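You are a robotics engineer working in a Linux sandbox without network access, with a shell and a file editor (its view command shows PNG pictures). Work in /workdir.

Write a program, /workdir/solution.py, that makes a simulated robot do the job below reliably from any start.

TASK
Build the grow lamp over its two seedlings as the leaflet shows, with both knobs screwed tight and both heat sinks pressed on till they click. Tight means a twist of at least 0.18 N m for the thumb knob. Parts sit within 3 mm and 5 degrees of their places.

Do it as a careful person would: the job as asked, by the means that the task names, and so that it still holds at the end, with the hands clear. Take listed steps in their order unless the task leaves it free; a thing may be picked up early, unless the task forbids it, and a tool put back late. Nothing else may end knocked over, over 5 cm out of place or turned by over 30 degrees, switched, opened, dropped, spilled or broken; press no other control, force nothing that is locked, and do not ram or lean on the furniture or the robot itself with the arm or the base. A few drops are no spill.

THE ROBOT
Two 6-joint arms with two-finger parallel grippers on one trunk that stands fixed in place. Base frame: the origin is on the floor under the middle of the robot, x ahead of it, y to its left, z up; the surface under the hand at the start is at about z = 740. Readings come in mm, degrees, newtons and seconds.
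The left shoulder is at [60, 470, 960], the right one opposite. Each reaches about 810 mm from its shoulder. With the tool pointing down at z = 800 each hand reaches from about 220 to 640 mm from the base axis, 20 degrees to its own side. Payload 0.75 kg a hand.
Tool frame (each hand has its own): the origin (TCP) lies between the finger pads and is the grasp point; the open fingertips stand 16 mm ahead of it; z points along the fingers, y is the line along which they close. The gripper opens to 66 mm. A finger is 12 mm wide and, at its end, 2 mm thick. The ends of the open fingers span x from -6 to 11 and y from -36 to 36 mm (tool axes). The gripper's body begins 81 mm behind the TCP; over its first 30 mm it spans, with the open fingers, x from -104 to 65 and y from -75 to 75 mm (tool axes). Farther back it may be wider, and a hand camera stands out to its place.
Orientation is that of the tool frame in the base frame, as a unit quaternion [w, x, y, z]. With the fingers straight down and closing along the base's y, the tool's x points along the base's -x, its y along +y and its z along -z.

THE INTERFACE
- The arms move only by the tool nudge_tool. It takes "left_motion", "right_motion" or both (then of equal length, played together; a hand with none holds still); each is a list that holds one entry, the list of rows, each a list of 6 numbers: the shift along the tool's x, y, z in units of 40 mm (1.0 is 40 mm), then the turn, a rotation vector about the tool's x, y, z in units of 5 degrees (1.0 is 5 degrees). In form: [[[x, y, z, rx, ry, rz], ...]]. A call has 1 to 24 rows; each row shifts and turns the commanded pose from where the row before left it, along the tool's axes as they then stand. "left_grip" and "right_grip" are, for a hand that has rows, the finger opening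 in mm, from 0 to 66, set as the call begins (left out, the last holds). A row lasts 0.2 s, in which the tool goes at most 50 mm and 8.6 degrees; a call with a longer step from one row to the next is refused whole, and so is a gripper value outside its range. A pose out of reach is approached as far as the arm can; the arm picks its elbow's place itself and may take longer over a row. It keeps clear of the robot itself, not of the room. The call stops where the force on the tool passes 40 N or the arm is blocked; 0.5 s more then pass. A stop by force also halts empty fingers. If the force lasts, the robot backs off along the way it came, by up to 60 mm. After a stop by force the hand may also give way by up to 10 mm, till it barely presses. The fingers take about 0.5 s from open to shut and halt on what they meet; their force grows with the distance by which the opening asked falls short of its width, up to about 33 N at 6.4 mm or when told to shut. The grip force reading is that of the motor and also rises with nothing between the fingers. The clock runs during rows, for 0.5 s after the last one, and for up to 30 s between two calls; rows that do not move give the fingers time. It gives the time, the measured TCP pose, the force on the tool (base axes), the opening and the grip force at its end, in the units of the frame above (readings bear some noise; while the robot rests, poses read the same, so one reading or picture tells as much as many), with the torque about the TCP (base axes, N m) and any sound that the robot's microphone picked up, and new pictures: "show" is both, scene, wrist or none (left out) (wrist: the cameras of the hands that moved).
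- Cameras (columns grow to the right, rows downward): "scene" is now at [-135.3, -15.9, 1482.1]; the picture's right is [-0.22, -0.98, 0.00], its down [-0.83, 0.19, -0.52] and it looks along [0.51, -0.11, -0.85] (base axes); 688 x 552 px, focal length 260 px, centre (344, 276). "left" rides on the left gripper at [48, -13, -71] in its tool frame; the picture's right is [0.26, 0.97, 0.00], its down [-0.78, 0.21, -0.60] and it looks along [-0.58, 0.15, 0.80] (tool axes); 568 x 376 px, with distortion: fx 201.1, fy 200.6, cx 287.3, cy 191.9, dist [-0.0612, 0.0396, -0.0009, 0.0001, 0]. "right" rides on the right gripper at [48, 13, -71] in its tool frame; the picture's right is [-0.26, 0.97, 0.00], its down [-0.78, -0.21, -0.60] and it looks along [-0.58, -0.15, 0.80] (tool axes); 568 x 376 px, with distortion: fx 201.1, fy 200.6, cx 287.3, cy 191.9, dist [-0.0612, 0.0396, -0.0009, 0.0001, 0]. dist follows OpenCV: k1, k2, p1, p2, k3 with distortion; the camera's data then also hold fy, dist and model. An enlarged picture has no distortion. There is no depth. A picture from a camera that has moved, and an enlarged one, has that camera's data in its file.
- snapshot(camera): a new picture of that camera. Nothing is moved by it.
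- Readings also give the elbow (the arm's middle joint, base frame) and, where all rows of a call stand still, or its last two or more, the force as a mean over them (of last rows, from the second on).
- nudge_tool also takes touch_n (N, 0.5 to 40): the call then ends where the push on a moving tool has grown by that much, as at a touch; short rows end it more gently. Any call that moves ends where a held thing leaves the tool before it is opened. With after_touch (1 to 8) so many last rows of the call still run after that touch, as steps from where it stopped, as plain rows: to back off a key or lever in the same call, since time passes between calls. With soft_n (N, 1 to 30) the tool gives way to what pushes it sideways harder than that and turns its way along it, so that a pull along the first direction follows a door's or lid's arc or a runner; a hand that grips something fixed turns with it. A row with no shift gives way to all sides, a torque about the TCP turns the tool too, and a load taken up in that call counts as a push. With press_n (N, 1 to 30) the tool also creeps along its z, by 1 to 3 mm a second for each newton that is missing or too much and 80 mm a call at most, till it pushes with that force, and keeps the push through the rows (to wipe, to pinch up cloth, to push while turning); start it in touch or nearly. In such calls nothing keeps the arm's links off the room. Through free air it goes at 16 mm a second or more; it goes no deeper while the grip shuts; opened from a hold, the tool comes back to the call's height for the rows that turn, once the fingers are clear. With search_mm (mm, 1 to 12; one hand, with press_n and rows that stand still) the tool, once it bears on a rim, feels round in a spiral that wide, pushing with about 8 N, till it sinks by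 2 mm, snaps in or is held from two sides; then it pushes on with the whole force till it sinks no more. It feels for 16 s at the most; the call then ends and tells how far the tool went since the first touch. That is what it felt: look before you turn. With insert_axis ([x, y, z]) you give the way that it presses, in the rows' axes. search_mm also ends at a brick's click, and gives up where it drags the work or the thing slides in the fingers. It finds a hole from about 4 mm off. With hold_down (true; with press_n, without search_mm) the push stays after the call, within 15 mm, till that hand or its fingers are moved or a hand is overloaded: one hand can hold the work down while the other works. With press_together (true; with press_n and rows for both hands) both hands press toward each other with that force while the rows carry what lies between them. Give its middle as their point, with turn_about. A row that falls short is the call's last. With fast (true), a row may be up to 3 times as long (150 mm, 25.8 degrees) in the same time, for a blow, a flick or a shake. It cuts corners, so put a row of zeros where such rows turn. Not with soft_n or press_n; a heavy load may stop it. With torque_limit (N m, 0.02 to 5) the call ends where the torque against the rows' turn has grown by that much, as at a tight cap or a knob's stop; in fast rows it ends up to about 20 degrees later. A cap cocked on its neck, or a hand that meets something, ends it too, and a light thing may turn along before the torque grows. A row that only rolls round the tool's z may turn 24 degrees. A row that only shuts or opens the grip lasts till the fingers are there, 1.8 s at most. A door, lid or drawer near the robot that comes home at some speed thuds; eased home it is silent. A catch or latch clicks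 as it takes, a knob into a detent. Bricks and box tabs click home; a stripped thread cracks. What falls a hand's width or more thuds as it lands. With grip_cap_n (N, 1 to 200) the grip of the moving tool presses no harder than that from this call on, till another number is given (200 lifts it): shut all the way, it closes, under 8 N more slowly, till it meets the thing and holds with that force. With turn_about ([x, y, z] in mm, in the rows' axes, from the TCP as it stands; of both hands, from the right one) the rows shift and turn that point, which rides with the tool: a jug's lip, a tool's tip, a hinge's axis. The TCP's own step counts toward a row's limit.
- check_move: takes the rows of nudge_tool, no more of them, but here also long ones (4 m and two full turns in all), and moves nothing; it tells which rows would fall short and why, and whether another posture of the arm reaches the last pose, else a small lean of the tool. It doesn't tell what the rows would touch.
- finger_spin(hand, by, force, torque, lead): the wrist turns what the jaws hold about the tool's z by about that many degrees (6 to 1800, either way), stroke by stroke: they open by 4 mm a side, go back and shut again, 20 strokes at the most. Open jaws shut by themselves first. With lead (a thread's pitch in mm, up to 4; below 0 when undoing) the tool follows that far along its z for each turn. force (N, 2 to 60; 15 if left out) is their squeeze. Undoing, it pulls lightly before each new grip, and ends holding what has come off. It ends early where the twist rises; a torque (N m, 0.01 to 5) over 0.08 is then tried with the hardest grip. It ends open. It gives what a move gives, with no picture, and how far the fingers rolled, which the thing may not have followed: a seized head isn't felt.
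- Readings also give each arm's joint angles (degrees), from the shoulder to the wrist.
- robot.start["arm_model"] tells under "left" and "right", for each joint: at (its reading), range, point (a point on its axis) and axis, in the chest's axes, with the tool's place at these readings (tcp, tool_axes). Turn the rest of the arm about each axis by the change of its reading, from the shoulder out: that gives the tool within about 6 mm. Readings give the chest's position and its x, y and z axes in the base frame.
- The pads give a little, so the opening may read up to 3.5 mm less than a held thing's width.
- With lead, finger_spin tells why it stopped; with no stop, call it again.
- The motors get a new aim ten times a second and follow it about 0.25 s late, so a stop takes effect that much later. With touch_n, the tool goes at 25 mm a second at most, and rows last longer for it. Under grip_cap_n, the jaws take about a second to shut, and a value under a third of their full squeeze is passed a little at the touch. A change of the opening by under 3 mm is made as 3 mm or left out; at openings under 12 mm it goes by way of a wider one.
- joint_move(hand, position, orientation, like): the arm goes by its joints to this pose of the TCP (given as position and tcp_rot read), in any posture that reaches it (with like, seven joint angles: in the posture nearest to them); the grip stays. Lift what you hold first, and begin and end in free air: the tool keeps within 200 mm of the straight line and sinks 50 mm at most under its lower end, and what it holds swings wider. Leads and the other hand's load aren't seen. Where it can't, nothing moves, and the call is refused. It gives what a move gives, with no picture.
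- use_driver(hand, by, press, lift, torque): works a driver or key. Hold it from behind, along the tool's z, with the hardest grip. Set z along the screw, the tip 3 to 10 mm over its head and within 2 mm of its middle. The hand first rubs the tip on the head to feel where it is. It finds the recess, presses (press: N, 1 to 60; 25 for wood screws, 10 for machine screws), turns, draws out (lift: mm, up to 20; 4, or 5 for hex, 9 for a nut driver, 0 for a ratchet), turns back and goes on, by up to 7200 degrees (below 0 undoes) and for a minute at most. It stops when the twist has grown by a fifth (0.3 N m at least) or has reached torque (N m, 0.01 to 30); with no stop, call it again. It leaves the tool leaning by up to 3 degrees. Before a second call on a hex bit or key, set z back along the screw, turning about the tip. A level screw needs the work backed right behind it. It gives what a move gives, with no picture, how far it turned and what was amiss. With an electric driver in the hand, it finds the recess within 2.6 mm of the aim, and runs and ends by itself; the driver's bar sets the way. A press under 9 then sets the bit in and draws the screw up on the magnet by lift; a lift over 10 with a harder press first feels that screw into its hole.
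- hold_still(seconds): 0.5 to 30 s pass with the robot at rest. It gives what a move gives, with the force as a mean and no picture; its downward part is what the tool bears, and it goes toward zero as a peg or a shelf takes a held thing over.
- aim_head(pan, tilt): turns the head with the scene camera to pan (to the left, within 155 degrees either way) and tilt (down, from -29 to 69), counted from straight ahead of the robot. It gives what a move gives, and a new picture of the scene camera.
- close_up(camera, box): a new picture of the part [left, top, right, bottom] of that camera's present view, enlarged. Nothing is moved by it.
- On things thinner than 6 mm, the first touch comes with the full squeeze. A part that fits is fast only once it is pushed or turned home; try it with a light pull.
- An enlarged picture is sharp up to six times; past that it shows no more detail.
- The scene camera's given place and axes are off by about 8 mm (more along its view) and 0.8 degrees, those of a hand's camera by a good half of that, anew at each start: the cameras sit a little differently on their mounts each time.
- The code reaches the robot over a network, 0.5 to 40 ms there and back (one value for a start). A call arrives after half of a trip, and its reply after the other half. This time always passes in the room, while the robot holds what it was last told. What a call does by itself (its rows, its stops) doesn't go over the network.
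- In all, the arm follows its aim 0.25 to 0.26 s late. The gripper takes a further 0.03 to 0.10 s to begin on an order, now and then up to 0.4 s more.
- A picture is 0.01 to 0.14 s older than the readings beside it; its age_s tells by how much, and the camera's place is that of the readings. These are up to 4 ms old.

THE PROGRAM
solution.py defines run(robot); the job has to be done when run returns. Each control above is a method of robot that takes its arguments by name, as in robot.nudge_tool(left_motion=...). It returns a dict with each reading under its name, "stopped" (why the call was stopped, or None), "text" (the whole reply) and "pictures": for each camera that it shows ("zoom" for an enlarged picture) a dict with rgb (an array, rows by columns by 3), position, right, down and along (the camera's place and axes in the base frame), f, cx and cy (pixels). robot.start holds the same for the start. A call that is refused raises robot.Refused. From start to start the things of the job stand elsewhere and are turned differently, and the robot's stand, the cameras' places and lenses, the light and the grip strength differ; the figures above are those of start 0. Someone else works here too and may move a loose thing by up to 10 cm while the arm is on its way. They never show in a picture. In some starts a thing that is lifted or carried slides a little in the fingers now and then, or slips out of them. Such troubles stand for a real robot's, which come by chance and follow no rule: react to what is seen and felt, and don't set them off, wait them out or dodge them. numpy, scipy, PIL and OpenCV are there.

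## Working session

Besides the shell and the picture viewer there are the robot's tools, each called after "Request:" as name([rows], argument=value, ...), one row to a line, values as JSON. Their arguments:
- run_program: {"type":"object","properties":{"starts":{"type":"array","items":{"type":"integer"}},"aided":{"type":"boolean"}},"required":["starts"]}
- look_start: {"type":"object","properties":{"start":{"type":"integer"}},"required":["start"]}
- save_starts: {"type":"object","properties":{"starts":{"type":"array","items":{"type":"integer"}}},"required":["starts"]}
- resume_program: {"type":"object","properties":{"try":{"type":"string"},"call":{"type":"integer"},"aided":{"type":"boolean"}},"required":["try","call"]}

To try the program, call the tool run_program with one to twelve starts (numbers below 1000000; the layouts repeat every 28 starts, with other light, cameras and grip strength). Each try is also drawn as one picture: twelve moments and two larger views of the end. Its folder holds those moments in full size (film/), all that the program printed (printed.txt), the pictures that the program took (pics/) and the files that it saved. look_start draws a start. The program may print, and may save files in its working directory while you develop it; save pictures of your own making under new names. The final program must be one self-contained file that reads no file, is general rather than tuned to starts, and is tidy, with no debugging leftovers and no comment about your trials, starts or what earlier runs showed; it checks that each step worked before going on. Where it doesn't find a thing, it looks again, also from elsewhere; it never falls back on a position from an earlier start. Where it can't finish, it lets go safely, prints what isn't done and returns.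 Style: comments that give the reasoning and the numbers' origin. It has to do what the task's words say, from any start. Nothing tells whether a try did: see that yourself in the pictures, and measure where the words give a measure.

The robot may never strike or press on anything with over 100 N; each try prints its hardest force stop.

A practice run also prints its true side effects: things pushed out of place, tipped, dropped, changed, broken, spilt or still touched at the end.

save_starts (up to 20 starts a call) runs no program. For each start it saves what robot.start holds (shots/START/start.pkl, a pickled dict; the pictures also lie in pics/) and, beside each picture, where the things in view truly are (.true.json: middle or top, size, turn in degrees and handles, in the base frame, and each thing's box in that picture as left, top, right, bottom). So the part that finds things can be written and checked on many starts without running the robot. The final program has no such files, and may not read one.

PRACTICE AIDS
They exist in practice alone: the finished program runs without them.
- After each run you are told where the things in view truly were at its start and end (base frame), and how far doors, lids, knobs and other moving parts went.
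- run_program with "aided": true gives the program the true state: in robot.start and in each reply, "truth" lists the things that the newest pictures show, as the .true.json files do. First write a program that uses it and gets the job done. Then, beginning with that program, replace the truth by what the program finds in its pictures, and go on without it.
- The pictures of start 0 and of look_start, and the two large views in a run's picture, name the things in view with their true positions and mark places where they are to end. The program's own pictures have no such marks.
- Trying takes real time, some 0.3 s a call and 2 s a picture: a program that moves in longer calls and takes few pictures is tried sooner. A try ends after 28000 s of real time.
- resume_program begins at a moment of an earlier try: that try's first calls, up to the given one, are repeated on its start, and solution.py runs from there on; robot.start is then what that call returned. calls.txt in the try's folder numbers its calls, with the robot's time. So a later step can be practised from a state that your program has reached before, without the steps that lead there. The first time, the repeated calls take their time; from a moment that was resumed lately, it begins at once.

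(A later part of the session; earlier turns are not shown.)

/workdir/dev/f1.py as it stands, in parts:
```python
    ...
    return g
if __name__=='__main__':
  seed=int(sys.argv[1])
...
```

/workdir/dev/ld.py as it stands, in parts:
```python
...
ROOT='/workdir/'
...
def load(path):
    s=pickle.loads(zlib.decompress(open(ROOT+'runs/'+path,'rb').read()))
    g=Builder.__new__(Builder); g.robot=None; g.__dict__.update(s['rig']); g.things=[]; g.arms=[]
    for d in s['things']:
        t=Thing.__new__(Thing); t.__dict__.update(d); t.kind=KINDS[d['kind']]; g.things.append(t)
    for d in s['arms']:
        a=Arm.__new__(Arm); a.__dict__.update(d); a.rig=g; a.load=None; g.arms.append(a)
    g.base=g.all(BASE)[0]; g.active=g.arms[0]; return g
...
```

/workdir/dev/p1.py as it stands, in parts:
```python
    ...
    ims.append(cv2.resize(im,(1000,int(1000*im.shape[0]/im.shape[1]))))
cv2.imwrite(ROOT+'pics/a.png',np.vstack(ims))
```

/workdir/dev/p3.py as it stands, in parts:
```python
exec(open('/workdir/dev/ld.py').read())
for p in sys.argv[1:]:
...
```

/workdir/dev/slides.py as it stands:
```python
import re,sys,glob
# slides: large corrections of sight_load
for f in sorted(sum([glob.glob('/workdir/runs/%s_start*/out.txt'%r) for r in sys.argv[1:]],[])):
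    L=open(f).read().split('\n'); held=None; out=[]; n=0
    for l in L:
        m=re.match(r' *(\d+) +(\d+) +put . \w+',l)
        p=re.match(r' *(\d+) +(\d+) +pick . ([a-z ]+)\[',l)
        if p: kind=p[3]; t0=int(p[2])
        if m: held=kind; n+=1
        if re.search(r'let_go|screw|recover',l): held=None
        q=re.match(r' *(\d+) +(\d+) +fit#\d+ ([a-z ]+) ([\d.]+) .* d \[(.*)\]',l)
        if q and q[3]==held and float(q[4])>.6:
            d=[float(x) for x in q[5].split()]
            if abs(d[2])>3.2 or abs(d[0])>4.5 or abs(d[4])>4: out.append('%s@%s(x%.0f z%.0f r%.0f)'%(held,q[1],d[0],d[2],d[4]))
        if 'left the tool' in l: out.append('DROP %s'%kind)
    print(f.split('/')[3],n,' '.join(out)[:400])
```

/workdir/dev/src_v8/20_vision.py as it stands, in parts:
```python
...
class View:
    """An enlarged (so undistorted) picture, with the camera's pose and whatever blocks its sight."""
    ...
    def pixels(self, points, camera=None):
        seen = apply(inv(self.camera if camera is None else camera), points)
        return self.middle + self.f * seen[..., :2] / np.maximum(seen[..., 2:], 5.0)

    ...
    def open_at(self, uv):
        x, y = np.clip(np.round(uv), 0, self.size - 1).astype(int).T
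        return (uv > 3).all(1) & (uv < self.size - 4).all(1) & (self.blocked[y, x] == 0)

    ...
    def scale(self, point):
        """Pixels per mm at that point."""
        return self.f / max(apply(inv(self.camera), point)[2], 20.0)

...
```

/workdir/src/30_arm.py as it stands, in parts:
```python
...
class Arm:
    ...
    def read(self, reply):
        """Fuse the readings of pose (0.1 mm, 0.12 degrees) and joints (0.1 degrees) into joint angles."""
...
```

Request:
run_program(starts=[0,4,8,13], aided=true)

```text
start 0: the program ran to its end; ended at 425 s after 222 calls; force stops 0; side effects: gl led1 on the floor; gl pot1 was dropped, not set down; gl post0 was dropped, not set down; gl pot0 was dropped, not set down; picture: runs/033_start0/film.png
truly, at the start (base frame, mm): lamp base middle [445.0, -40.0, 759.0], turned -90.0 degrees; pot saucer middle [315.0, -71.0, 757.0], turned -102.0 degrees; lamp bar middle [556.0, -50.0, 747.0], turned -91.0 degrees; square post middle [537.0, 171.0, 832.0], turned -104.0 degrees; seedling pot middle [309.0, 104.0, 780.0], turned 62.0 degrees; lamp shade middle [663.0, -270.0, 762.0], turned -71.0 degrees; light module middle [365.0, 189.0, 749.0], turned 5.0 degrees; square post middle [601.0, 154.0, 832.0], turned -104.0 degrees; seedling pot middle [457.0, 178.0, 780.0], turned -167.0 degrees; lamp shade middle [366.0, -366.0, 762.0], turned 135.0 degrees; light module middle [293.0, -300.0, 749.0], turned 141.0 degrees; thumb knob middle [497.0, -312.0, 753.0], turned 81.0 degrees; heat sink middle [475.0, -232.0, 755.0], turned -110.0 degrees; thumb knob middle [558.0, -252.0, 753.0], turned 113.0 degrees; heat sink middle [340.0, -228.0, 755.0], turned 150.0 degrees; post holder middle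 [569.0, 163.0, 754.0], turned -104.0 degrees
truly, at the end (base frame, mm): lamp base middle [445.0, -40.0, 759.0], turned -90.0 degrees; pot saucer middle [314.0, -75.0, 757.0], turned -102.0 degrees; lamp bar middle [556.0, -50.0, 747.0], turned -91.0 degrees; square post middle [391.0, 34.0, 768.0], turned 180.0 degrees; seedling pot middle [293.0, 79.0, 767.0], turned 149.0 degrees; lamp shade middle [379.0, -300.0, 762.0], turned -70.0 degrees; light module middle [361.0, 255.0, 749.0], turned 13.0 degrees; square post middle [602.0, 153.0, 832.0], turned -103.0 degrees; seedling pot middle [659.0, 361.0, 767.0], turned -114.0 degrees; lamp shade middle [563.0, -291.0, 761.0], turned -7.0 degrees; thumb knob middle [536.0, -366.0, 753.0], turned 63.0 degrees; heat sink middle [415.0, -230.0, 755.0], turned -110.0 degrees; thumb knob middle [276.0, -479.0, 754.0], turned 5.0 degrees; heat sink middle [249.0, -233.0, 755.0], turned 176.0 degrees; filter cartridge middle [326.0, -453.0, 756.0], turned 92.0 degrees; float keeper middle [315.0, -505.0, 747.0], turned 90.0 degrees
truly, parts that move: brown carton right bottom flap turns from 90 (shut) to 0 (open) degrees: -0 at the start, -0 to -0 on the way, -0 at the end
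DROP pot h 133 lean -8 ('tilt 81', 'moved 159', [659.0, 361.0, 767.0])
DROP pot h 136 lean -8 ('tilt 81', 'moved 78', [293.0, 79.0, 767.0])
DROP shade h 167 lean -15 ('tilt 78', 'moved 179', [567.0, -292.0, 762.0])
DROP shade h 107 lean 0 ('tilt 0', 'moved 2', [379.0, -300.0, 762.0])
DROP knob h 115 lean 4 ('tilt 90', 'moved 120', [276.0, -479.0, 754.0])
DROP light module h 84 lean 8 ('tilt 0', 'moved 74', [361.0, 255.0, 749.0])
DROP light module h 90 lean 8 ('tilt 0', 'moved 525', [361.0, 255.0, 749.0])
DROP heat sink h 136 lean 0 ('tilt 0', 'moved 28', [415.0, -230.0, 755.0])
DROP heat sink h 66 lean 15 ('tilt 0', 'moved 47', [249.0, -233.0, 755.0])
DROP post h 135 lean 8 ('tilt 79', 'moved 110', [391.0, 34.0, 768.0])

start 4: the program ran to its end; ended at 411 s after 217 calls; force stops 0; side effects: gl pot1 on the floor; hu cartridge was pushed out of place; gl post1 was dropped, not set down; gl post0 was dropped, not set down; gl pot0 was dropped, not set down; picture: runs/033_start4/film.png
truly, at the start (base frame, mm): lamp base middle [444.0, 117.0, 759.0], turned -86.0 degrees; pot saucer middle [309.0, 113.0, 757.0], turned -86.0 degrees; lamp bar middle [555.0, 110.0, 747.0], turned -90.0 degrees; square post middle [459.0, 339.0, 832.0], turned -89.0 degrees; seedling pot middle [368.0, 354.0, 780.0], turned 41.0 degrees; lamp shade middle [317.0, -192.0, 762.0], turned -129.0 degrees; light module middle [620.0, 253.0, 749.0], turned -169.0 degrees; square post middle [525.0, 340.0, 832.0], turned -89.0 degrees; seedling pot middle [611.0, 348.0, 780.0], turned -48.0 degrees; lamp shade middle [640.0, -170.0, 762.0], turned 163.0 degrees; light module middle [365.0, -127.0, 749.0], turned -109.0 degrees; thumb knob middle [418.0, -243.0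, 753.0], turned -99.0 degrees; heat sink middle [426.0, -88.0, 755.0], turned -167.0 degrees; thumb knob middle [606.0, -75.0, 753.0], turned 128.0 degrees; heat sink middle [335.0, -39.0, 755.0], turned -43.0 degrees; post holder middle [492.0, 340.0, 754.0], turned -89.0 degrees
truly, at the end (base frame, mm): lamp base middle [444.0, 117.0, 759.0], turned -86.0 degrees; pot saucer middle [309.0, 113.0, 757.0], turned -86.0 degrees; lamp bar middle [555.0, 110.0, 747.0], turned -90.0 degrees; square post middle [364.0, 331.0, 750.0], turned 48.0 degrees; seedling pot middle [297.0, 262.0, 767.0], turned -67.0 degrees; lamp shade middle [277.0, -301.0, 762.0], turned 179.0 degrees; light module middle [313.0, -86.0, 749.0], turned -29.0 degrees; square post middle [525.0, 340.0, 832.0], turned -86.0 degrees; seedling pot middle [-82.0, 208.0, 72.0], turned -64.0 degrees; lamp shade middle [478.0, -158.0, 762.0], turned 163.0 degrees; light module middle [363.0, -126.0, 749.0], turned -109.0 degrees; thumb knob middle [365.0, -163.0, 753.0], turned 80.0 degrees; heat sink middle [558.0, -122.0, 764.0], turned 167.0 degrees; thumb knob middle [407.0, -129.0, 753.0], turned 104.0 degrees; heat sink middle [416.0, -80.0, 755.0], turned -43.0 degrees; float ring middle [315.0, -405.0, 747.0], turned 90.0 degrees
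DROP pot h 100 lean 15 ('tilt 0', 'moved 77', [368.0, 354.0, 780.0])
DROP pot h 144 lean 0 ('tilt 81', 'moved 56', [308.0, 296.0, 767.0])
DROP shade h 107 lean 0 ('tilt 0', 'moved 4', [478.0, -158.0, 762.0])
DROP shade h 151 lean 15 ('tilt 0', 'moved 74', [478.0, -158.0, 762.0])
DROP knob h 102 lean 0 ('tilt 180', 'moved 36', [365.0, -163.0, 753.0])
DROP knob h 126 lean 4 None
DROP light module h 141 lean -4 None
T the fingers met something over the light module
DROP heat sink h 66 lean -4 ('tilt 90', 'moved 16', [558.0, -122.0, 764.0])
DROP heat sink h 137 lean 0 ('tilt 0', 'moved 4', [416.0, -80.0, 755.0])
DROP post h 164 lean 0 ('tilt 0', 'moved 8', [525.0, 341.0, 832.0])
DROP post h 155 lean -8 ('tilt 0', 'moved 44', [525.0, 340.0, 832.0])

start 8: the program ran to its end; ended at 416 s after 219 calls; force stops 0; side effects: none; picture: runs/033_start8/film.png
truly, at the start (base frame, mm): lamp base middle [451.0, 15.0, 759.0], turned -91.0 degrees; pot saucer middle [322.0, 21.0, 757.0], turned -88.0 degrees; lamp bar middle [598.0, -34.0, 747.0], turned -94.0 degrees; square post middle [497.0, 201.0, 832.0], turned -93.0 degrees; seedling pot middle [410.0, 237.0, 780.0], turned -172.0 degrees; lamp shade middle [485.0, -321.0, 762.0], turned 14.0 degrees; light module middle [275.0, 209.0, 749.0], turned 78.0 degrees; square post middle [563.0, 197.0, 832.0], turned -93.0 degrees; seedling pot middle [543.0, 292.0, 780.0], turned 95.0 degrees; lamp shade middle [700.0, -200.0, 762.0], turned 26.0 degrees; light module middle [454.0, -160.0, 749.0], turned 23.0 degrees; thumb knob middle [508.0, -258.0, 753.0], turned 147.0 degrees; heat sink middle [389.0, -252.0, 755.0], turned -110.0 degrees; thumb knob middle [611.0, -225.0, 753.0], turned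 -133.0 degrees; heat sink middle [342.0, -130.0, 755.0], turned -130.0 degrees; filter cartridge middle [325.0, -402.0, 756.0], turned 90.0 degrees
truly, at the end (base frame, mm): lamp base middle [451.0, 15.0, 759.0], turned -91.0 degrees; pot saucer middle [322.0, 20.0, 757.0], turned -88.0 degrees; lamp bar middle [598.0, -34.0, 747.0], turned -94.0 degrees; square post middle [414.0, 234.0, 750.0], turned 98.0 degrees; seedling pot middle [460.0, 348.0, 767.0], turned 109.0 degrees; lamp shade middle [527.0, -221.0, 762.0], turned 13.0 degrees; light module middle [355.0, 132.0, 749.0], turned -50.0 degrees; square post middle [361.0, 157.0, 750.0], turned 98.0 degrees; seedling pot middle [289.0, 304.0, 767.0], turned -129.0 degrees; lamp shade middle [910.0, -171.0, 762.0], turned 133.0 degrees; light module middle [304.0, -182.0, 749.0], turned 22.0 degrees; thumb knob middle [380.0, -33.0, 754.0], turned 117.0 degrees; heat sink middle [441.0, -184.0, 755.0], turned -16.0 degrees; thumb knob middle [251.0, -220.0, 753.0], turned 105.0 degrees; heat sink middle [336.0, -251.0, 755.0], turned -129.0 degrees; float ring middle [315.0, -505.0, 747.0], turned 90.0 degrees
truly, parts that move: brown carton right bottom flap turns from 90 (shut) to 0 (open) degrees: -0 at the start, -0 to -0 on the way, -0 at the end
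DROP pot h 98 lean -4 ('tilt 0', 'moved 106', [426.0, 247.0, 780.0])
DROP pot h 131 lean 0 ('tilt 81', 'moved 53', [289.0, 304.0, 767.0])
DROP shade h 71 lean -4 ('tilt 0', 'moved 38', [527.0, -221.0, 762.0])
DROP shade h 79 lean -8 ('tilt 0', 'moved 182', [527.0, -221.0, 762.0])
DROP knob h 148 lean -4 ('tilt 68', 'moved 72', [251.0, -220.0, 753.0])
DROP knob h 170 lean 8 ('tilt 68', 'moved 110', [251.0, -220.0, 753.0])
DROP light module h 141 lean 0 ('tilt 0', 'moved 4', [304.0, -182.0, 749.0])
DROP light module h 122 lean -8 ('tilt 180', 'moved 18', [355.0, 140.0, 749.0])
DROP heat sink h 134 lean -4 ('tilt 180', 'moved 3', [441.0, -184.0, 755.0])
DROP heat sink h 111 lean 4 ('tilt 180', 'moved 64', [441.0, -184.0, 755.0])
DROP post h 106 lean -15 ('tilt 90', 'moved 65', [361.0, 157.0, 750.0])
DROP post h 77 lean -8 ('tilt 90', 'moved 97', [414.0, 234.0, 750.0])

start 13: the program ran to its end; ended at 399 s after 221 calls; force stops 0; side effects: gl knob1 on the floor; picture: runs/033_start13/film.png
truly, at the start (base frame, mm): lamp base middle [435.0, -77.0, 759.0], turned -89.0 degrees; pot saucer middle [303.0, -101.0, 757.0], turned 81.0 degrees; lamp bar middle [570.0, -87.0, 747.0], turned -83.0 degrees; square post middle [501.0, 150.0, 832.0], turned -88.0 degrees; seedling pot middle [332.0, 141.0, 780.0], turned -36.0 degrees; lamp shade middle [453.0, -419.0, 762.0], turned 63.0 degrees; light module middle [258.0, 49.0, 749.0], turned 30.0 degrees; square post middle [567.0, 152.0, 832.0], turned -88.0 degrees; seedling pot middle [426.0, 141.0, 780.0], turned 86.0 degrees; lamp shade middle [492.0, -287.0, 762.0], turned 6.0 degrees; light module middle [315.0, -251.0, 749.0], turned 2.0 degrees; thumb knob middle [582.0, -397.0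, 753.0], turned -47.0 degrees; heat sink middle [327.0, -365.0, 755.0], turned -1.0 degrees; thumb knob middle [391.0, -294.0, 753.0], turned -4.0 degrees; heat sink middle [327.0, 49.0, 755.0], turned -83.0 degrees; humidifier tank middle [485.0, -532.0, 790.0], turned 90.0 degrees
truly, at the end (base frame, mm): lamp base middle [435.0, -77.0, 759.0], turned -89.0 degrees; pot saucer middle [303.0, -101.0, 757.0], turned 81.0 degrees; lamp bar middle [570.0, -87.0, 747.0], turned -83.0 degrees; square post middle [417.0, 112.0, 822.0], turned -86.0 degrees; seedling pot middle [281.0, 156.0, 780.0], turned -33.0 degrees; lamp shade middle [419.0, -462.0, 762.0], turned -117.0 degrees; light module middle [305.0, 90.0, 749.0], turned 30.0 degrees; square post middle [359.0, 92.0, 822.0], turned -82.0 degrees; seedling pot middle [389.0, 225.0, 780.0], turned 10.0 degrees; lamp shade middle [525.0, -245.0, 762.0], turned 6.0 degrees; light module middle [323.0, -282.0, 753.0], turned -41.0 degrees; thumb knob middle [436.0, -244.0, 753.0], turned -167.0 degrees; heat sink middle [347.0, -247.0, 755.0], turned -1.0 degrees; thumb knob middle [149.0, -343.0, 14.0], turned -5.0 degrees; heat sink middle [512.0, 79.0, 755.0], turned -83.0 degrees; filter cartridge middle [325.0, -502.0, 756.0], turned 90.0 degrees
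truly, parts that move: brown carton back bottom flap turns from 90 (shut) to 0 (open) degrees: 0 at the start, 0 to 0 on the way, 0 at the end
DROP pot h 150 lean -15 ('tilt 0', 'moved 60', [389.0, 225.0, 780.0])
DROP shade h 76 lean 0 ('tilt 0', 'moved 75', [492.0, -287.0, 762.0])
DROP shade h 131 lean 0 ('tilt 0', 'moved 15', [525.0, -245.0, 762.0])
DROP knob h 134 lean 8 ('tilt 0', 'moved 82', [391.0, -294.0, 753.0])
DROP knob h 154 lean 4 ('tilt 180', 'moved 82', [436.0, -244.0, 753.0])
DROP light module h 106 lean 4 ('tilt 90', 'moved 54', [323.0, -282.0, 753.0])
DROP light module h 150 lean -15 ('tilt 0', 'moved 112', [305.0, 90.0, 749.0])
DROP heat sink h 165 lean 8 ('tilt 0', 'moved 81', [512.0, 79.0, 755.0])
DROP heat sink h 92 lean 0 ('tilt 0', 'moved 11', [347.0, -247.0, 755.0])
DROP post h 142 lean 0 ('tilt 0', 'moved 8', [359.0, 92.0, 822.0])
DROP post h 161 lean 0 ('tilt 0', 'moved 8', [417.0, 112.0, 822.0])
```

```bash
cd /workdir; cat /tmp/f1a.txt /tmp/f1b.txt | grep -c "calls"; cat /tmp/f1a.txt /tmp/f1b.txt | grep "XXX\|slack\|(w" | cut -c1-300; cat > dev/dv.py <<'E'
exec(open('/workdir/dev/ld.py').read())
D=[pickle.load(open(ROOT+'runs/033_start%d/drops.pkl'%n,'rb')) for n in (0,4,8,13)]
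ims=[]
for d in D:
    V=[]
    for w in d['views']:
        v=View(dict(rgb=cv2.imdecode(w['rgb'],1),f=w['f'],cx=w['middle'][0]+.5,cy=w['middle'][1]+.5),w['camera']); v.blocked=cv2.imdecode(w['blocked'],0); V.append(v)
    d['V']=V
if __name__=='__main__':
  for d in D:
    for t in d['truth']:
        if t['tilt']>30 and t['centre'][2]>700:
            print(t['name'],t['centre'],t['tilt'],t['yaw'])
            c=np.array(t['centre']); r=90 if 'post' in t['name'] else 50 if 'pot' in t['name'] else 32
            vs=[v for v in d['V'][1:] if v.open_at(v.pixels(c[None]))[0]]
            for v in [d['V'][0]]+sorted(vs,key=lambda v:-v.scale(c))[:1]:
                u=v.pixels(c[None])[0]; s=r*v.scale(c)
                im=cv2.warpAffine(v.rgb,np.array([[80/s,0,80-80/s*u[0]],[0,80/s,80-80/s*u[1]]]),(160,160),flags=cv2.INTER_CUBIC)[...,::-1].copy()
                cv2.putText(im,str(t['tilt']),(3,14),0,.5,(0,0,255),1); ims.append(im)
  ims+=[0*ims[0]]*(-len(ims)%9)
  cv2.imwrite(ROOT+'pics/a.png',np.vstack([np.hstack(ims[i:i+9]) for i in range(0,len(ims),9)]))
E
cat dev/ld.py; python3 dev/dv.py
```

```text
28
import sys,pickle,glob,zlib,json,time
ROOT='/workdir/'
exec(''.join(open(f).read() for f in sorted(glob.glob(ROOT+'src/*.py'))))
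np.set_printoptions(precision=1,suppress=True,linewidth=200)
KINDS={k.name:k for k in (BASE,SAUCER,BAR,POST,POT,SHADE,MODULE,KNOB,SINK,HOLDER)}
def load(path):
    s=pickle.loads(zlib.decompress(open(ROOT+'runs/'+path,'rb').read()))
    g=Builder.__new__(Builder); g.robot=None; g.__dict__.update(s['rig']); g.things=[]; g.arms=[]
    for d in s['things']:
        t=Thing.__new__(Thing); t.__dict__.update(d); t.kind=KINDS[d['kind']]; g.things.append(t)
    for d in s['arms']:
        a=Arm.__new__(Arm); a.__dict__.update(d); a.rig=g; a.load=None; g.arms.append(a)
    g.base=g.all(BASE)[0]; g.active=g.arms[0]; return g
def mapimg(g,name='a',pts=None):
    t=g.ground().tops; im=np.dstack([g.clutter-TABLE,t-TABLE,60*g.table]).clip(0,255).astype(np.uint8)*1
    im=cv2.convertScaleAbs(im,alpha=1.6)
    if pts is not None: im[tuple(cells_of(pts).T)]=(0,255,255)
    cv2.imwrite(ROOT+'pics/%s.png'%name,cv2.resize(im[::-1,::-1][40:,80:-80],None,fx=2,fy=2,interpolation=cv2.INTER_NEAREST))
def outlook(path):
    d=pickle.load(open(ROOT+'runs/'+path,'rb'))
    v=View(dict(rgb=cv2.imdecode(d['rgb'],1),f=d['f'],cx=d['middle'][0]+.5,cy=d['middle'][1]+.5),d['camera']); v.blocked=cv2.imdecode(d['blocked'],0)
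    return Outlook(v),[Thing(KINDS[k],m) for k,m,*_ in d['things']]
NAMES={'lamp base':BASE,'pot saucer':SAUCER,'lamp bar':BAR,'square post':POST,'seedling pot':POT,'lamp shade':SHADE,'light module':MODULE,'thumb knob':KNOB,'heat sink':SINK,'post holder':HOLDER}
def truth(n):
    T=json.load(open(ROOT+'shots/%d/pics/000_scene.true.json'%(n%28)))['things']
    T=[Thing(NAMES[t['name']],upright((*t['centre'][:2],t['foot_top_z'][0]),t['yaw'])) for t in T if t['name'] in NAMES]
    P=[t for t in T if t.kind is POST]
    if len(P)==2 and not any(t.kind is HOLDER for t in T):
        d=P[1].at-P[0].at; T.append(Thing(HOLDER,upright((*(P[0].at+d/2)[:2],TABLE),np.degrees(np.arctan2(d[1],d[0]))-90)))
    return T
def view_of(path):
    d=pickle.load(open(ROOT+'runs/'+path,'rb'))
    v=View(dict(rgb=cv2.imdecode(d['rgb'],1),f=d['f'],cx=d['middle'][0]+.5,cy=d['middle'][1]+.5),d['camera']); v.blocked=cv2.imdecode(d['blocked'],0); return v
def head_views():
    """start number -> a function giving the raw head view"""
    r={}
    for f in sorted(glob.glob(ROOT+'runs/02[0-5]_start*/stock_1.pkl')+glob.glob(ROOT+'runs/019_start*/stock_1.pkl')): r[int(f.split('start')[1].split('/')[0])]=lambda f=f:view_of(f[len(ROOT)+5:])
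    for f in sorted(glob.glob(ROOT+'runs/*_start*/first.pkl')): r[int(f.split('start')[1].split('/')[0])]=lambda f=f:view_of(f[len(ROOT)+5:])
    def old(f):
        pics=pickle.load(open(f,'rb'))['pics']
        for p in pics: p['rgb']=cv2.imdecode(p['rgb'],1)
        F=1100.; pics=[p for p in pics if p['f']>600 and norm(np.array(p['position'])-pics[0]['position'])<1]
        low=np.min([-F/p['f']*np.array([p['cx'],p['cy']]) for p in pics],0); high=np.max([F/p['f']*(np.array(p['rgb'].shape[1::-1])-[p['cx'],p['cy']]) for p in pics],0)
        rgb=np.zeros((*np.ceil(high-low).astype(int)[::-1],3),np.uint8)
        for p in pics:
            k=F/p['f']; o=-low-.5-k*(np.array([p['cx'],p['cy']])-.5)
            cv2.warpAffine(p['rgb'],np.array([[k,0,o[0]],[0,k,o[1]]]),rgb.shape[1::-1],rgb,borderMode=cv2.BORDER_TRANSPARENT)
        return View(dict(pics[0],rgb=rgb,f=F,cx=-low[0],cy=-low[1]),camera_pose(pics[0]))
    for f in sorted(glob.glob(ROOT+'runs/018_start*/survey.pkl')): r[int(f.split('start')[1].split('/')[0])]=lambda f=f:old(f)
    return r
def bare_rig():
    g=Builder.__new__(Builder); g.arms=[]; g.things=[]; return g
square post [391.0, 34.0, 768.0] 79 180.0
seedling pot [293.0, 79.0, 767.0] 81 149.0
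seedling pot [659.0, 361.0, 767.0] 81 -114.0
lamp shade [563.0, -291.0, 761.0] 79 -7.0
thumb knob [276.0, -479.0, 754.0] 90 5.0
square post [364.0, 331.0, 750.0] 90 48.0
seedling pot [297.0, 262.0, 767.0] 81 -67.0
lamp shade [277.0, -301.0, 762.0] 78 179.0
light module [313.0, -86.0, 749.0] 180 -29.0
thumb knob [365.0, -163.0, 753.0] 180 80.0
heat sink [558.0, -122.0, 764.0] 90 167.0
thumb knob [407.0, -129.0, 753.0] 180 104.0
square post [414.0, 234.0, 750.0] 90 98.0
seedling pot [460.0, 348.0, 767.0] 81 109.0
light module [355.0, 132.0, 749.0] 180 -50.0
square post [361.0, 157.0, 750.0] 90 98.0
seedling pot [289.0, 304.0, 767.0] 81 -129.0
lamp shade [910.0, -171.0, 762.0] 78 133.0
thumb knob [380.0, -33.0, 754.0] 90 117.0
heat sink [441.0, -184.0, 755.0] 180 -16.0
thumb knob [251.0, -220.0, 753.0] 68 105.0
lamp shade [419.0, -462.0, 762.0] 180 -117.0
light module [323.0, -282.0, 753.0] 90 -41.0
thumb knob [436.0, -244.0, 753.0] 180 -167.0
```

View /workdir/pics/a.png

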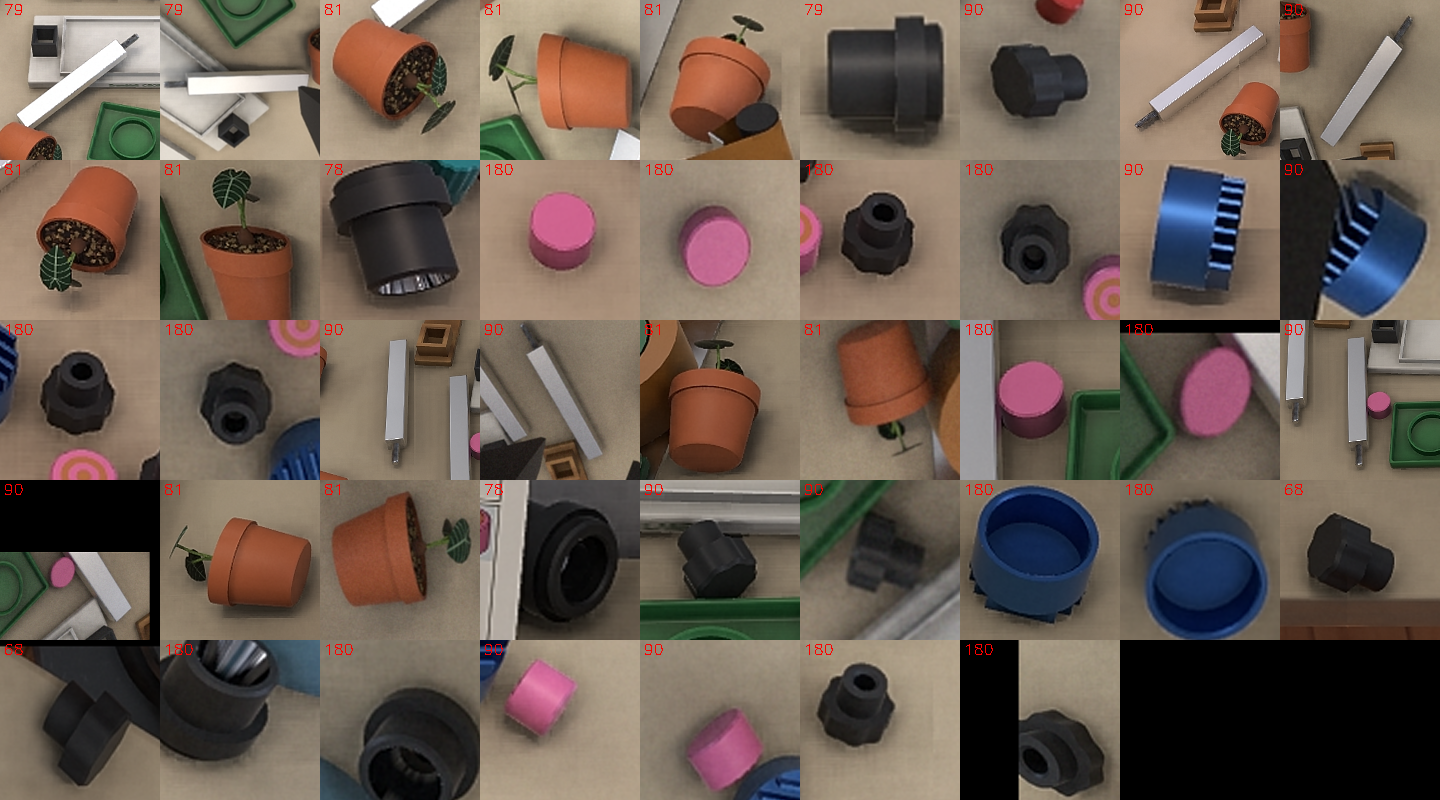

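```bash
cd /workdir; for r in 019_start5 023_start3 024_start0 024_start6 028_start12 029_start47 031_start42; do echo == $r; n=$(grep -n "TROUBLE.*slipped out" runs/$r/out.txt | head -1 | cut -d: -f1); sed -n "$((n-4)),$((n))p" runs/$r/out.txt | cut -c1-130; done; python3 dev/slides.py 028 029 030 031 | cut -c1-250 | grep "@"
```

```text
== 019_start5
 216   324     fit#74 post 0.00 [ 431.76 -197.68  753.85] yaw 88.4 tilt 0.5 d [ 0.  0.  0. -0.  0.  0.]
 217   324     fit#75 post 0.00 [ 431.76 -197.68  753.85] yaw 88.4 tilt 0.5 d [ 0.  0.  0. -0.  0.  0.]
 217   324     find_lamp
 218   328       !! nudge_tool stopped in row 14 (right hand): the held thing left the tool; the commanded pose is now the measure
 218   328       TROUBLE the bar slipped out of the fingers
== 023_start3
 170   283     grip (0, 200, 4) 51.3 32.7
 171   285     line z786.6 err [-1.5 -1.3 -5.4] [0.2 0.5 0. ] F [4.3, -2.1, -6.9] 51.3
 171   285   put L place[432 104 894] (180,10,0)
 172   288     !! nudge_tool stopped in row 8 (left hand): the held thing left the tool; the commanded pose is now the measured on
 172   288     TROUBLE the bar slipped out of the fingers
== 024_start0
 388   545     survey None
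 397   550       stock#3 gone () new () missing ()
 397   550     put L spot[300 120 740] (300,0,0)
 398   557       !! nudge_tool stopped in row 15 (left hand): the held thing left the tool; the commanded pose is now the measured
 398   557       TROUBLE the knob slipped out of the fingers
== 024_start6
  58   118     line z775.0 err [-0.3  0.3  0.6] [-0.  -0.1  0.1] F [0.4, -1.7, 2.6] 32.0
  59   119     line z771.0 err [-1.8  0.1 -0.7] [0.3 0.1 0.1] F [-1.6, 1.0, 4.0] 32.0
  60   120     grip (0, 200, 4) 11.0 33.1
  61   122     !! nudge_tool stopped in row 5 (left hand): the held thing left the tool; the commanded pose is now the measured on
  61   122     TROUBLE the saucer slipped out of the fingers
== 028_start12
  99   168     grip (0, 15, 4) 51.5 12.9
 100   170     line z817.3 err [ 0.3  0.1 -2.2] [ 0.2  0.3 -0.1] F [1.2, 0.2, -7.2] 51.5
 100   170   put L place[499 113 757] (225,0,0)
 101   173     !! nudge_tool stopped in row 7 (left hand): the held thing left the tool; the commanded pose is now the measured on
 101   173     TROUBLE the pot slipped out of the fingers
== 029_start47
 234   387     grip (0, 200, 4) 51.4 32.9
 235   389     line z789.4 err [-3.  -0.5 -6.9] [-0.4  0.8 -0.2] F [-2.4, 0.2, -6.7] 51.4
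 235   389   put R place[458 -23 895] (0,15,90)
 236   393     !! nudge_tool stopped in row 7 (right hand): the held thing left the tool; the commanded pose is now the measured o
 236   393     TROUBLE the bar slipped out of the fingers
== 031_start42
 683  1184     line z783.9 err [ 1.5 -0.1  1.3] [ 0.1 -0.2  0. ] F [2.8, 2.2, 4.1] 65.5
 684  1186     grip (0, 200, 4) 44.1 33.1
 685  1187     line z814.9 err [-1.6  0.8 -3.1] [-0.1  0.5  0.1] F [-0.7, -1.2, -6.3] 44.1
 685  1187   put R spot[360   0 740] (60,5,0)
 686  1192     TROUBLE the shade slipped out of the fingers
028_start11 20 bar@305(x-0 z-0 r-7) bar@339(x-1 z-0 r-8) bar@390(x0 z-0 r-7) bar@497(x-0 z-0 r-8)
028_start12 3 saucer@57(x0 z-5 r-0) saucer@65(x-0 z-5 r-0) DROP pot
028_start15 11 bar@259(x-2 z-2 r-5) bar@343(x1 z-5 r0) bar@361(x-2 z-0 r-7) DROP knob knob@630(x-0 z-4 r-1) DROP knob DROP knob
029_start44 19 saucer@55(x0 z-4 r1) pot@76(x-0 z5 r-0) pot@76(x-0 z-5 r-0) pot@101(x-0 z-6 r-0) shade@149(x0 z6 r-0) shade@149(x0 z-4 r-0) knob@269(x-0 z5 r-0) knob@269(x-0 z-5 r0) knob@429(x-0 z5 r-0) knob@429(x0 z-5 r0) shade@593(x0 z5 r-0) shade@5
029_start45 15 saucer@59(x0 z-4 r0) pot@107(x0 z4 r-0) knob@416(x-1 z5 r-0) knob@416(x-1 z-4 r-0) knob@426(x-0 z5 r-0) knob@426(x0 z-5 r-0) knob@428(x-0 z5 r-0) knob@428(x0 z-5 r0) knob@434(x-0 z5 r-1) knob@434(x0 z-5 r-1)
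029_start46 17 saucer@57(x0 z3 r2) saucer@57(x0 z-4 r3) pot@103(x1 z4 r-0) pot@103(x1 z-6 r-0) pot@117(x-0 z5 r-2) pot@117(x0 z-5 r-2) post@192(x-1 z4 r0) post@192(x1 z-4 r0)
029_start47 19 saucer@56(x-0 z4 r0) saucer@56(x1 z-4 r3) pot@77(x-1 z4 r-0) pot@77(x-1 z-6 r-0) pot@119(x-1 z4 r-0) pot@119(x-0 z-6 r-0) DROP bar
030_start38 17 saucer@59(x-1 z4 r2) saucer@59(x-1 z-4 r2) pot@81(x1 z4 r-0) bar@225(x-1 z5 r0) bar@225(x-0 z-4 r0) heat sink@705(x0 z0 r-5)
030_start50 16 pot@111(x-1 z-5 r-0) post@161(x-0 z6 r0) bar@263(x-2 z-0 r-7) knob@300(x-0 z5 r0) knob@300(x-0 z-5 r0) knob@309(x0 z5 r-0) knob@309(x0 z-5 r-0) knob@311(x-0 z5 r-0) knob@311(x-0 z-5 r-0) knob@319(x-0 z5 r-1) knob@319(x0 z-5 r-1) shade@
030_start51 15 saucer@56(x2 z3 r6) saucer@56(x0 z-4 r3) pot@114(x-0 z4 r-0) pot@114(x-0 z-6 r-0) post@160(x-2 z4 r1) post@160(x-0 z-5 r1) post@184(x-4 z4 r-0) bar@222(x-1 z4 r1) bar@222(x0 z-5 r0) bar@225(x-1 z4 r0) bar@225(x0 z-5 r-0) knob@383(x1 z5
030_start52 17 saucer@67(x-1 z-4 r-2) pot@87(x1 z-6 r-0) pot@114(x0 z4 r0) pot@114(x0 z-6 r0) knob@408(x-1 z5 r0) knob@408(x-1 z-5 r0) knob@418(x-0 z5 r-0) knob@418(x0 z-5 r-0) knob@420(x0 z5 r0) knob@420(x0 z-5 r-0) knob@428(x-0 z5 r-1) knob@428(x0 
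030_start53 18 saucer@60(x-0 z-4 r0) pot@104(x2 z4 r-0) pot@104(x2 z-6 r-0) pot@132(x0 z5 r0) pot@132(x0 z-5 r0) knob@373(x0 z6 r0) knob@373(x0 z-4 r0) knob@381(x-0 z5 r-0) knob@381(x0 z-5 r-0) knob@383(x-0 z5 r-0) knob@383(x0 z-5 r-0) knob@391(x-0 z
030_start54 16 pot@110(x-2 z4 r-0) pot@110(x-2 z-6 r-0) shade@134(x-1 z5 r-0) shade@134(x-1 z-5 r-0) knob@293(x-0 z5 r-0) knob@293(x0 z-5 r-0) shade@632(x-1 z5 r0) shade@632(x-1 z-5 r0) shade@660(x-0 z6 r0) shade@660(x-0 z-4 r0)
030_start58 8 saucer@56(x1 z-4 r3) pot@104(x0 z4 r-0) pot@104(x0 z-6 r-0) post@202(x-2 z3 r0) post@202(x-5 z3 r-2) post@202(x0 z-6 r0) bar@238(x-1 z-0 r-4) bar@257(x-1 z4 r3) bar@264(x-2 z4 r-1) bar@264(x0 z-6 r-1) bar@271(x-0 z-5 r0) bar@278(x0 z-5 
030_start59 16 saucer@56(x-0 z4 r1) saucer@56(x0 z-4 r3) pot@75(x0 z5 r0) pot@75(x0 z-5 r-0) pot@102(x-0 z4 r0) pot@102(x-0 z-6 r0)
031_start39 11 pot@113(x-0 z5 r0) knob@350(x-0 z5 r-0) knob@350(x0 z-5 r-0) knob@352(x-0 z5 r-0) knob@352(x0 z-5 r0)
031_start40 18 saucer@57(x-0 z4 r1) saucer@57(x0 z-4 r3) saucer@66(x1 z-4 r2) pot@131(x1 z4 r-0) post@204(x-3 z-0 r-4) post@283(x-1 z-3 r-1) bar@337(x1 z0 r5) knob@361(x1 z5 r0) knob@361(x1 z-5 r0) knob@369(x-0 z5 r-0) knob@369(x0 z-5 r-0) knob@510(x
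031_start41 17 saucer@56(x-0 z3 r0) pot@78(x0 z4 r-0) pot@78(x1 z-6 r-0) post@163(x-3 z3 r1) bar@251(x1 z-2 r-4) knob@369(x-1 z6 r1) knob@369(x-1 z-4 r0) knob@380(x0 z5 r0) knob@380(x0 z-5 r-0) knob@382(x-0 z5 r-0) knob@382(x0 z-5 r-0) knob@390(x0 z5
031_start42 20 saucer@57(x-1 z3 r0) saucer@57(x-1 z-4 r1) pot@161(x0 z4 r-0) pot@161(x1 z-6 r-0) knob@347(x1 z5 r-0) knob@347(x1 z-5 r-0) knob@356(x-0 z5 r-0) knob@356(x0 z-5 r-0) knob@364(x-0 z5 r-1) knob@364(x0 z-5 r-1) light module@758(x1 z-4 r-1)
031_start43 3 saucer@58(x0 z-3 r1) pot@163(x-0 z5 r0) pot@163(x0 z-5 r-0)
031_start48 17 saucer@56(x-0 z4 r1) bar@330(x-2 z5 r0) bar@330(x-0 z-4 r0) bar@333(x-1 z5 r0) bar@333(x-0 z-5 r0) bar@347(x-0 z5 r-1) bar@347(x2 z-4 r-2) shade@753(x-0 z5 r0) shade@753(x-0 z-5 r0)
031_start49 18 saucer@57(x0 z3 r2) saucer@57(x0 z-4 r3) knob@174(x1 z-5 r1) knob@465(x-0 z5 r-0) knob@465(x0 z-5 r-0) knob@467(x-0 z5 r-0) knob@467(x0 z-5 r-0) shade@624(x-0 z5 r0) shade@624(x-0 z-5 r0)
031_start55 19 saucer@56(x0 z-4 r0) shade@746(x0 z-3 r1)
031_start56 16 saucer@58(x0 z4 r1) post@160(x3 z-3 r3) bar@225(x1 z1 r5) knob@339(x-0 z5 r-0) knob@339(x0 z-5 r-0)
031_start57 3 saucer@57(x0 z-4 r2) DROP pot pot@142(x0 z4 r-0)
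031_start58 18 saucer@56(x0 z4 r1) saucer@56(x1 z-4 r3) pot@150(x0 z4 r0) pot@150(x0 z-6 r0) post@264(x-5 z3 r-2) post@264(x0 z-6 r0) knob@466(x-0 z5 r0) knob@466(x0 z-5 r0) knob@477(x-0 z5 r-2) knob@477(x0 z-5 r-2)
031_start60 15 saucer@59(x-0 z5 r1) pot@83(x-0 z4 r-0) pot@83(x-0 z-6 r-0) pot@109(x-1 z4 r-0) knob@403(x-1 z6 r1) knob@403(x-1 z-4 r1) knob@413(x-0 z5 r0) knob@413(x0 z-5 r-0) knob@422(x-0 z5 r-1) knob@422(x0 z-5 r-1) shade@655(x-1 z5 r0) shade@655(
```

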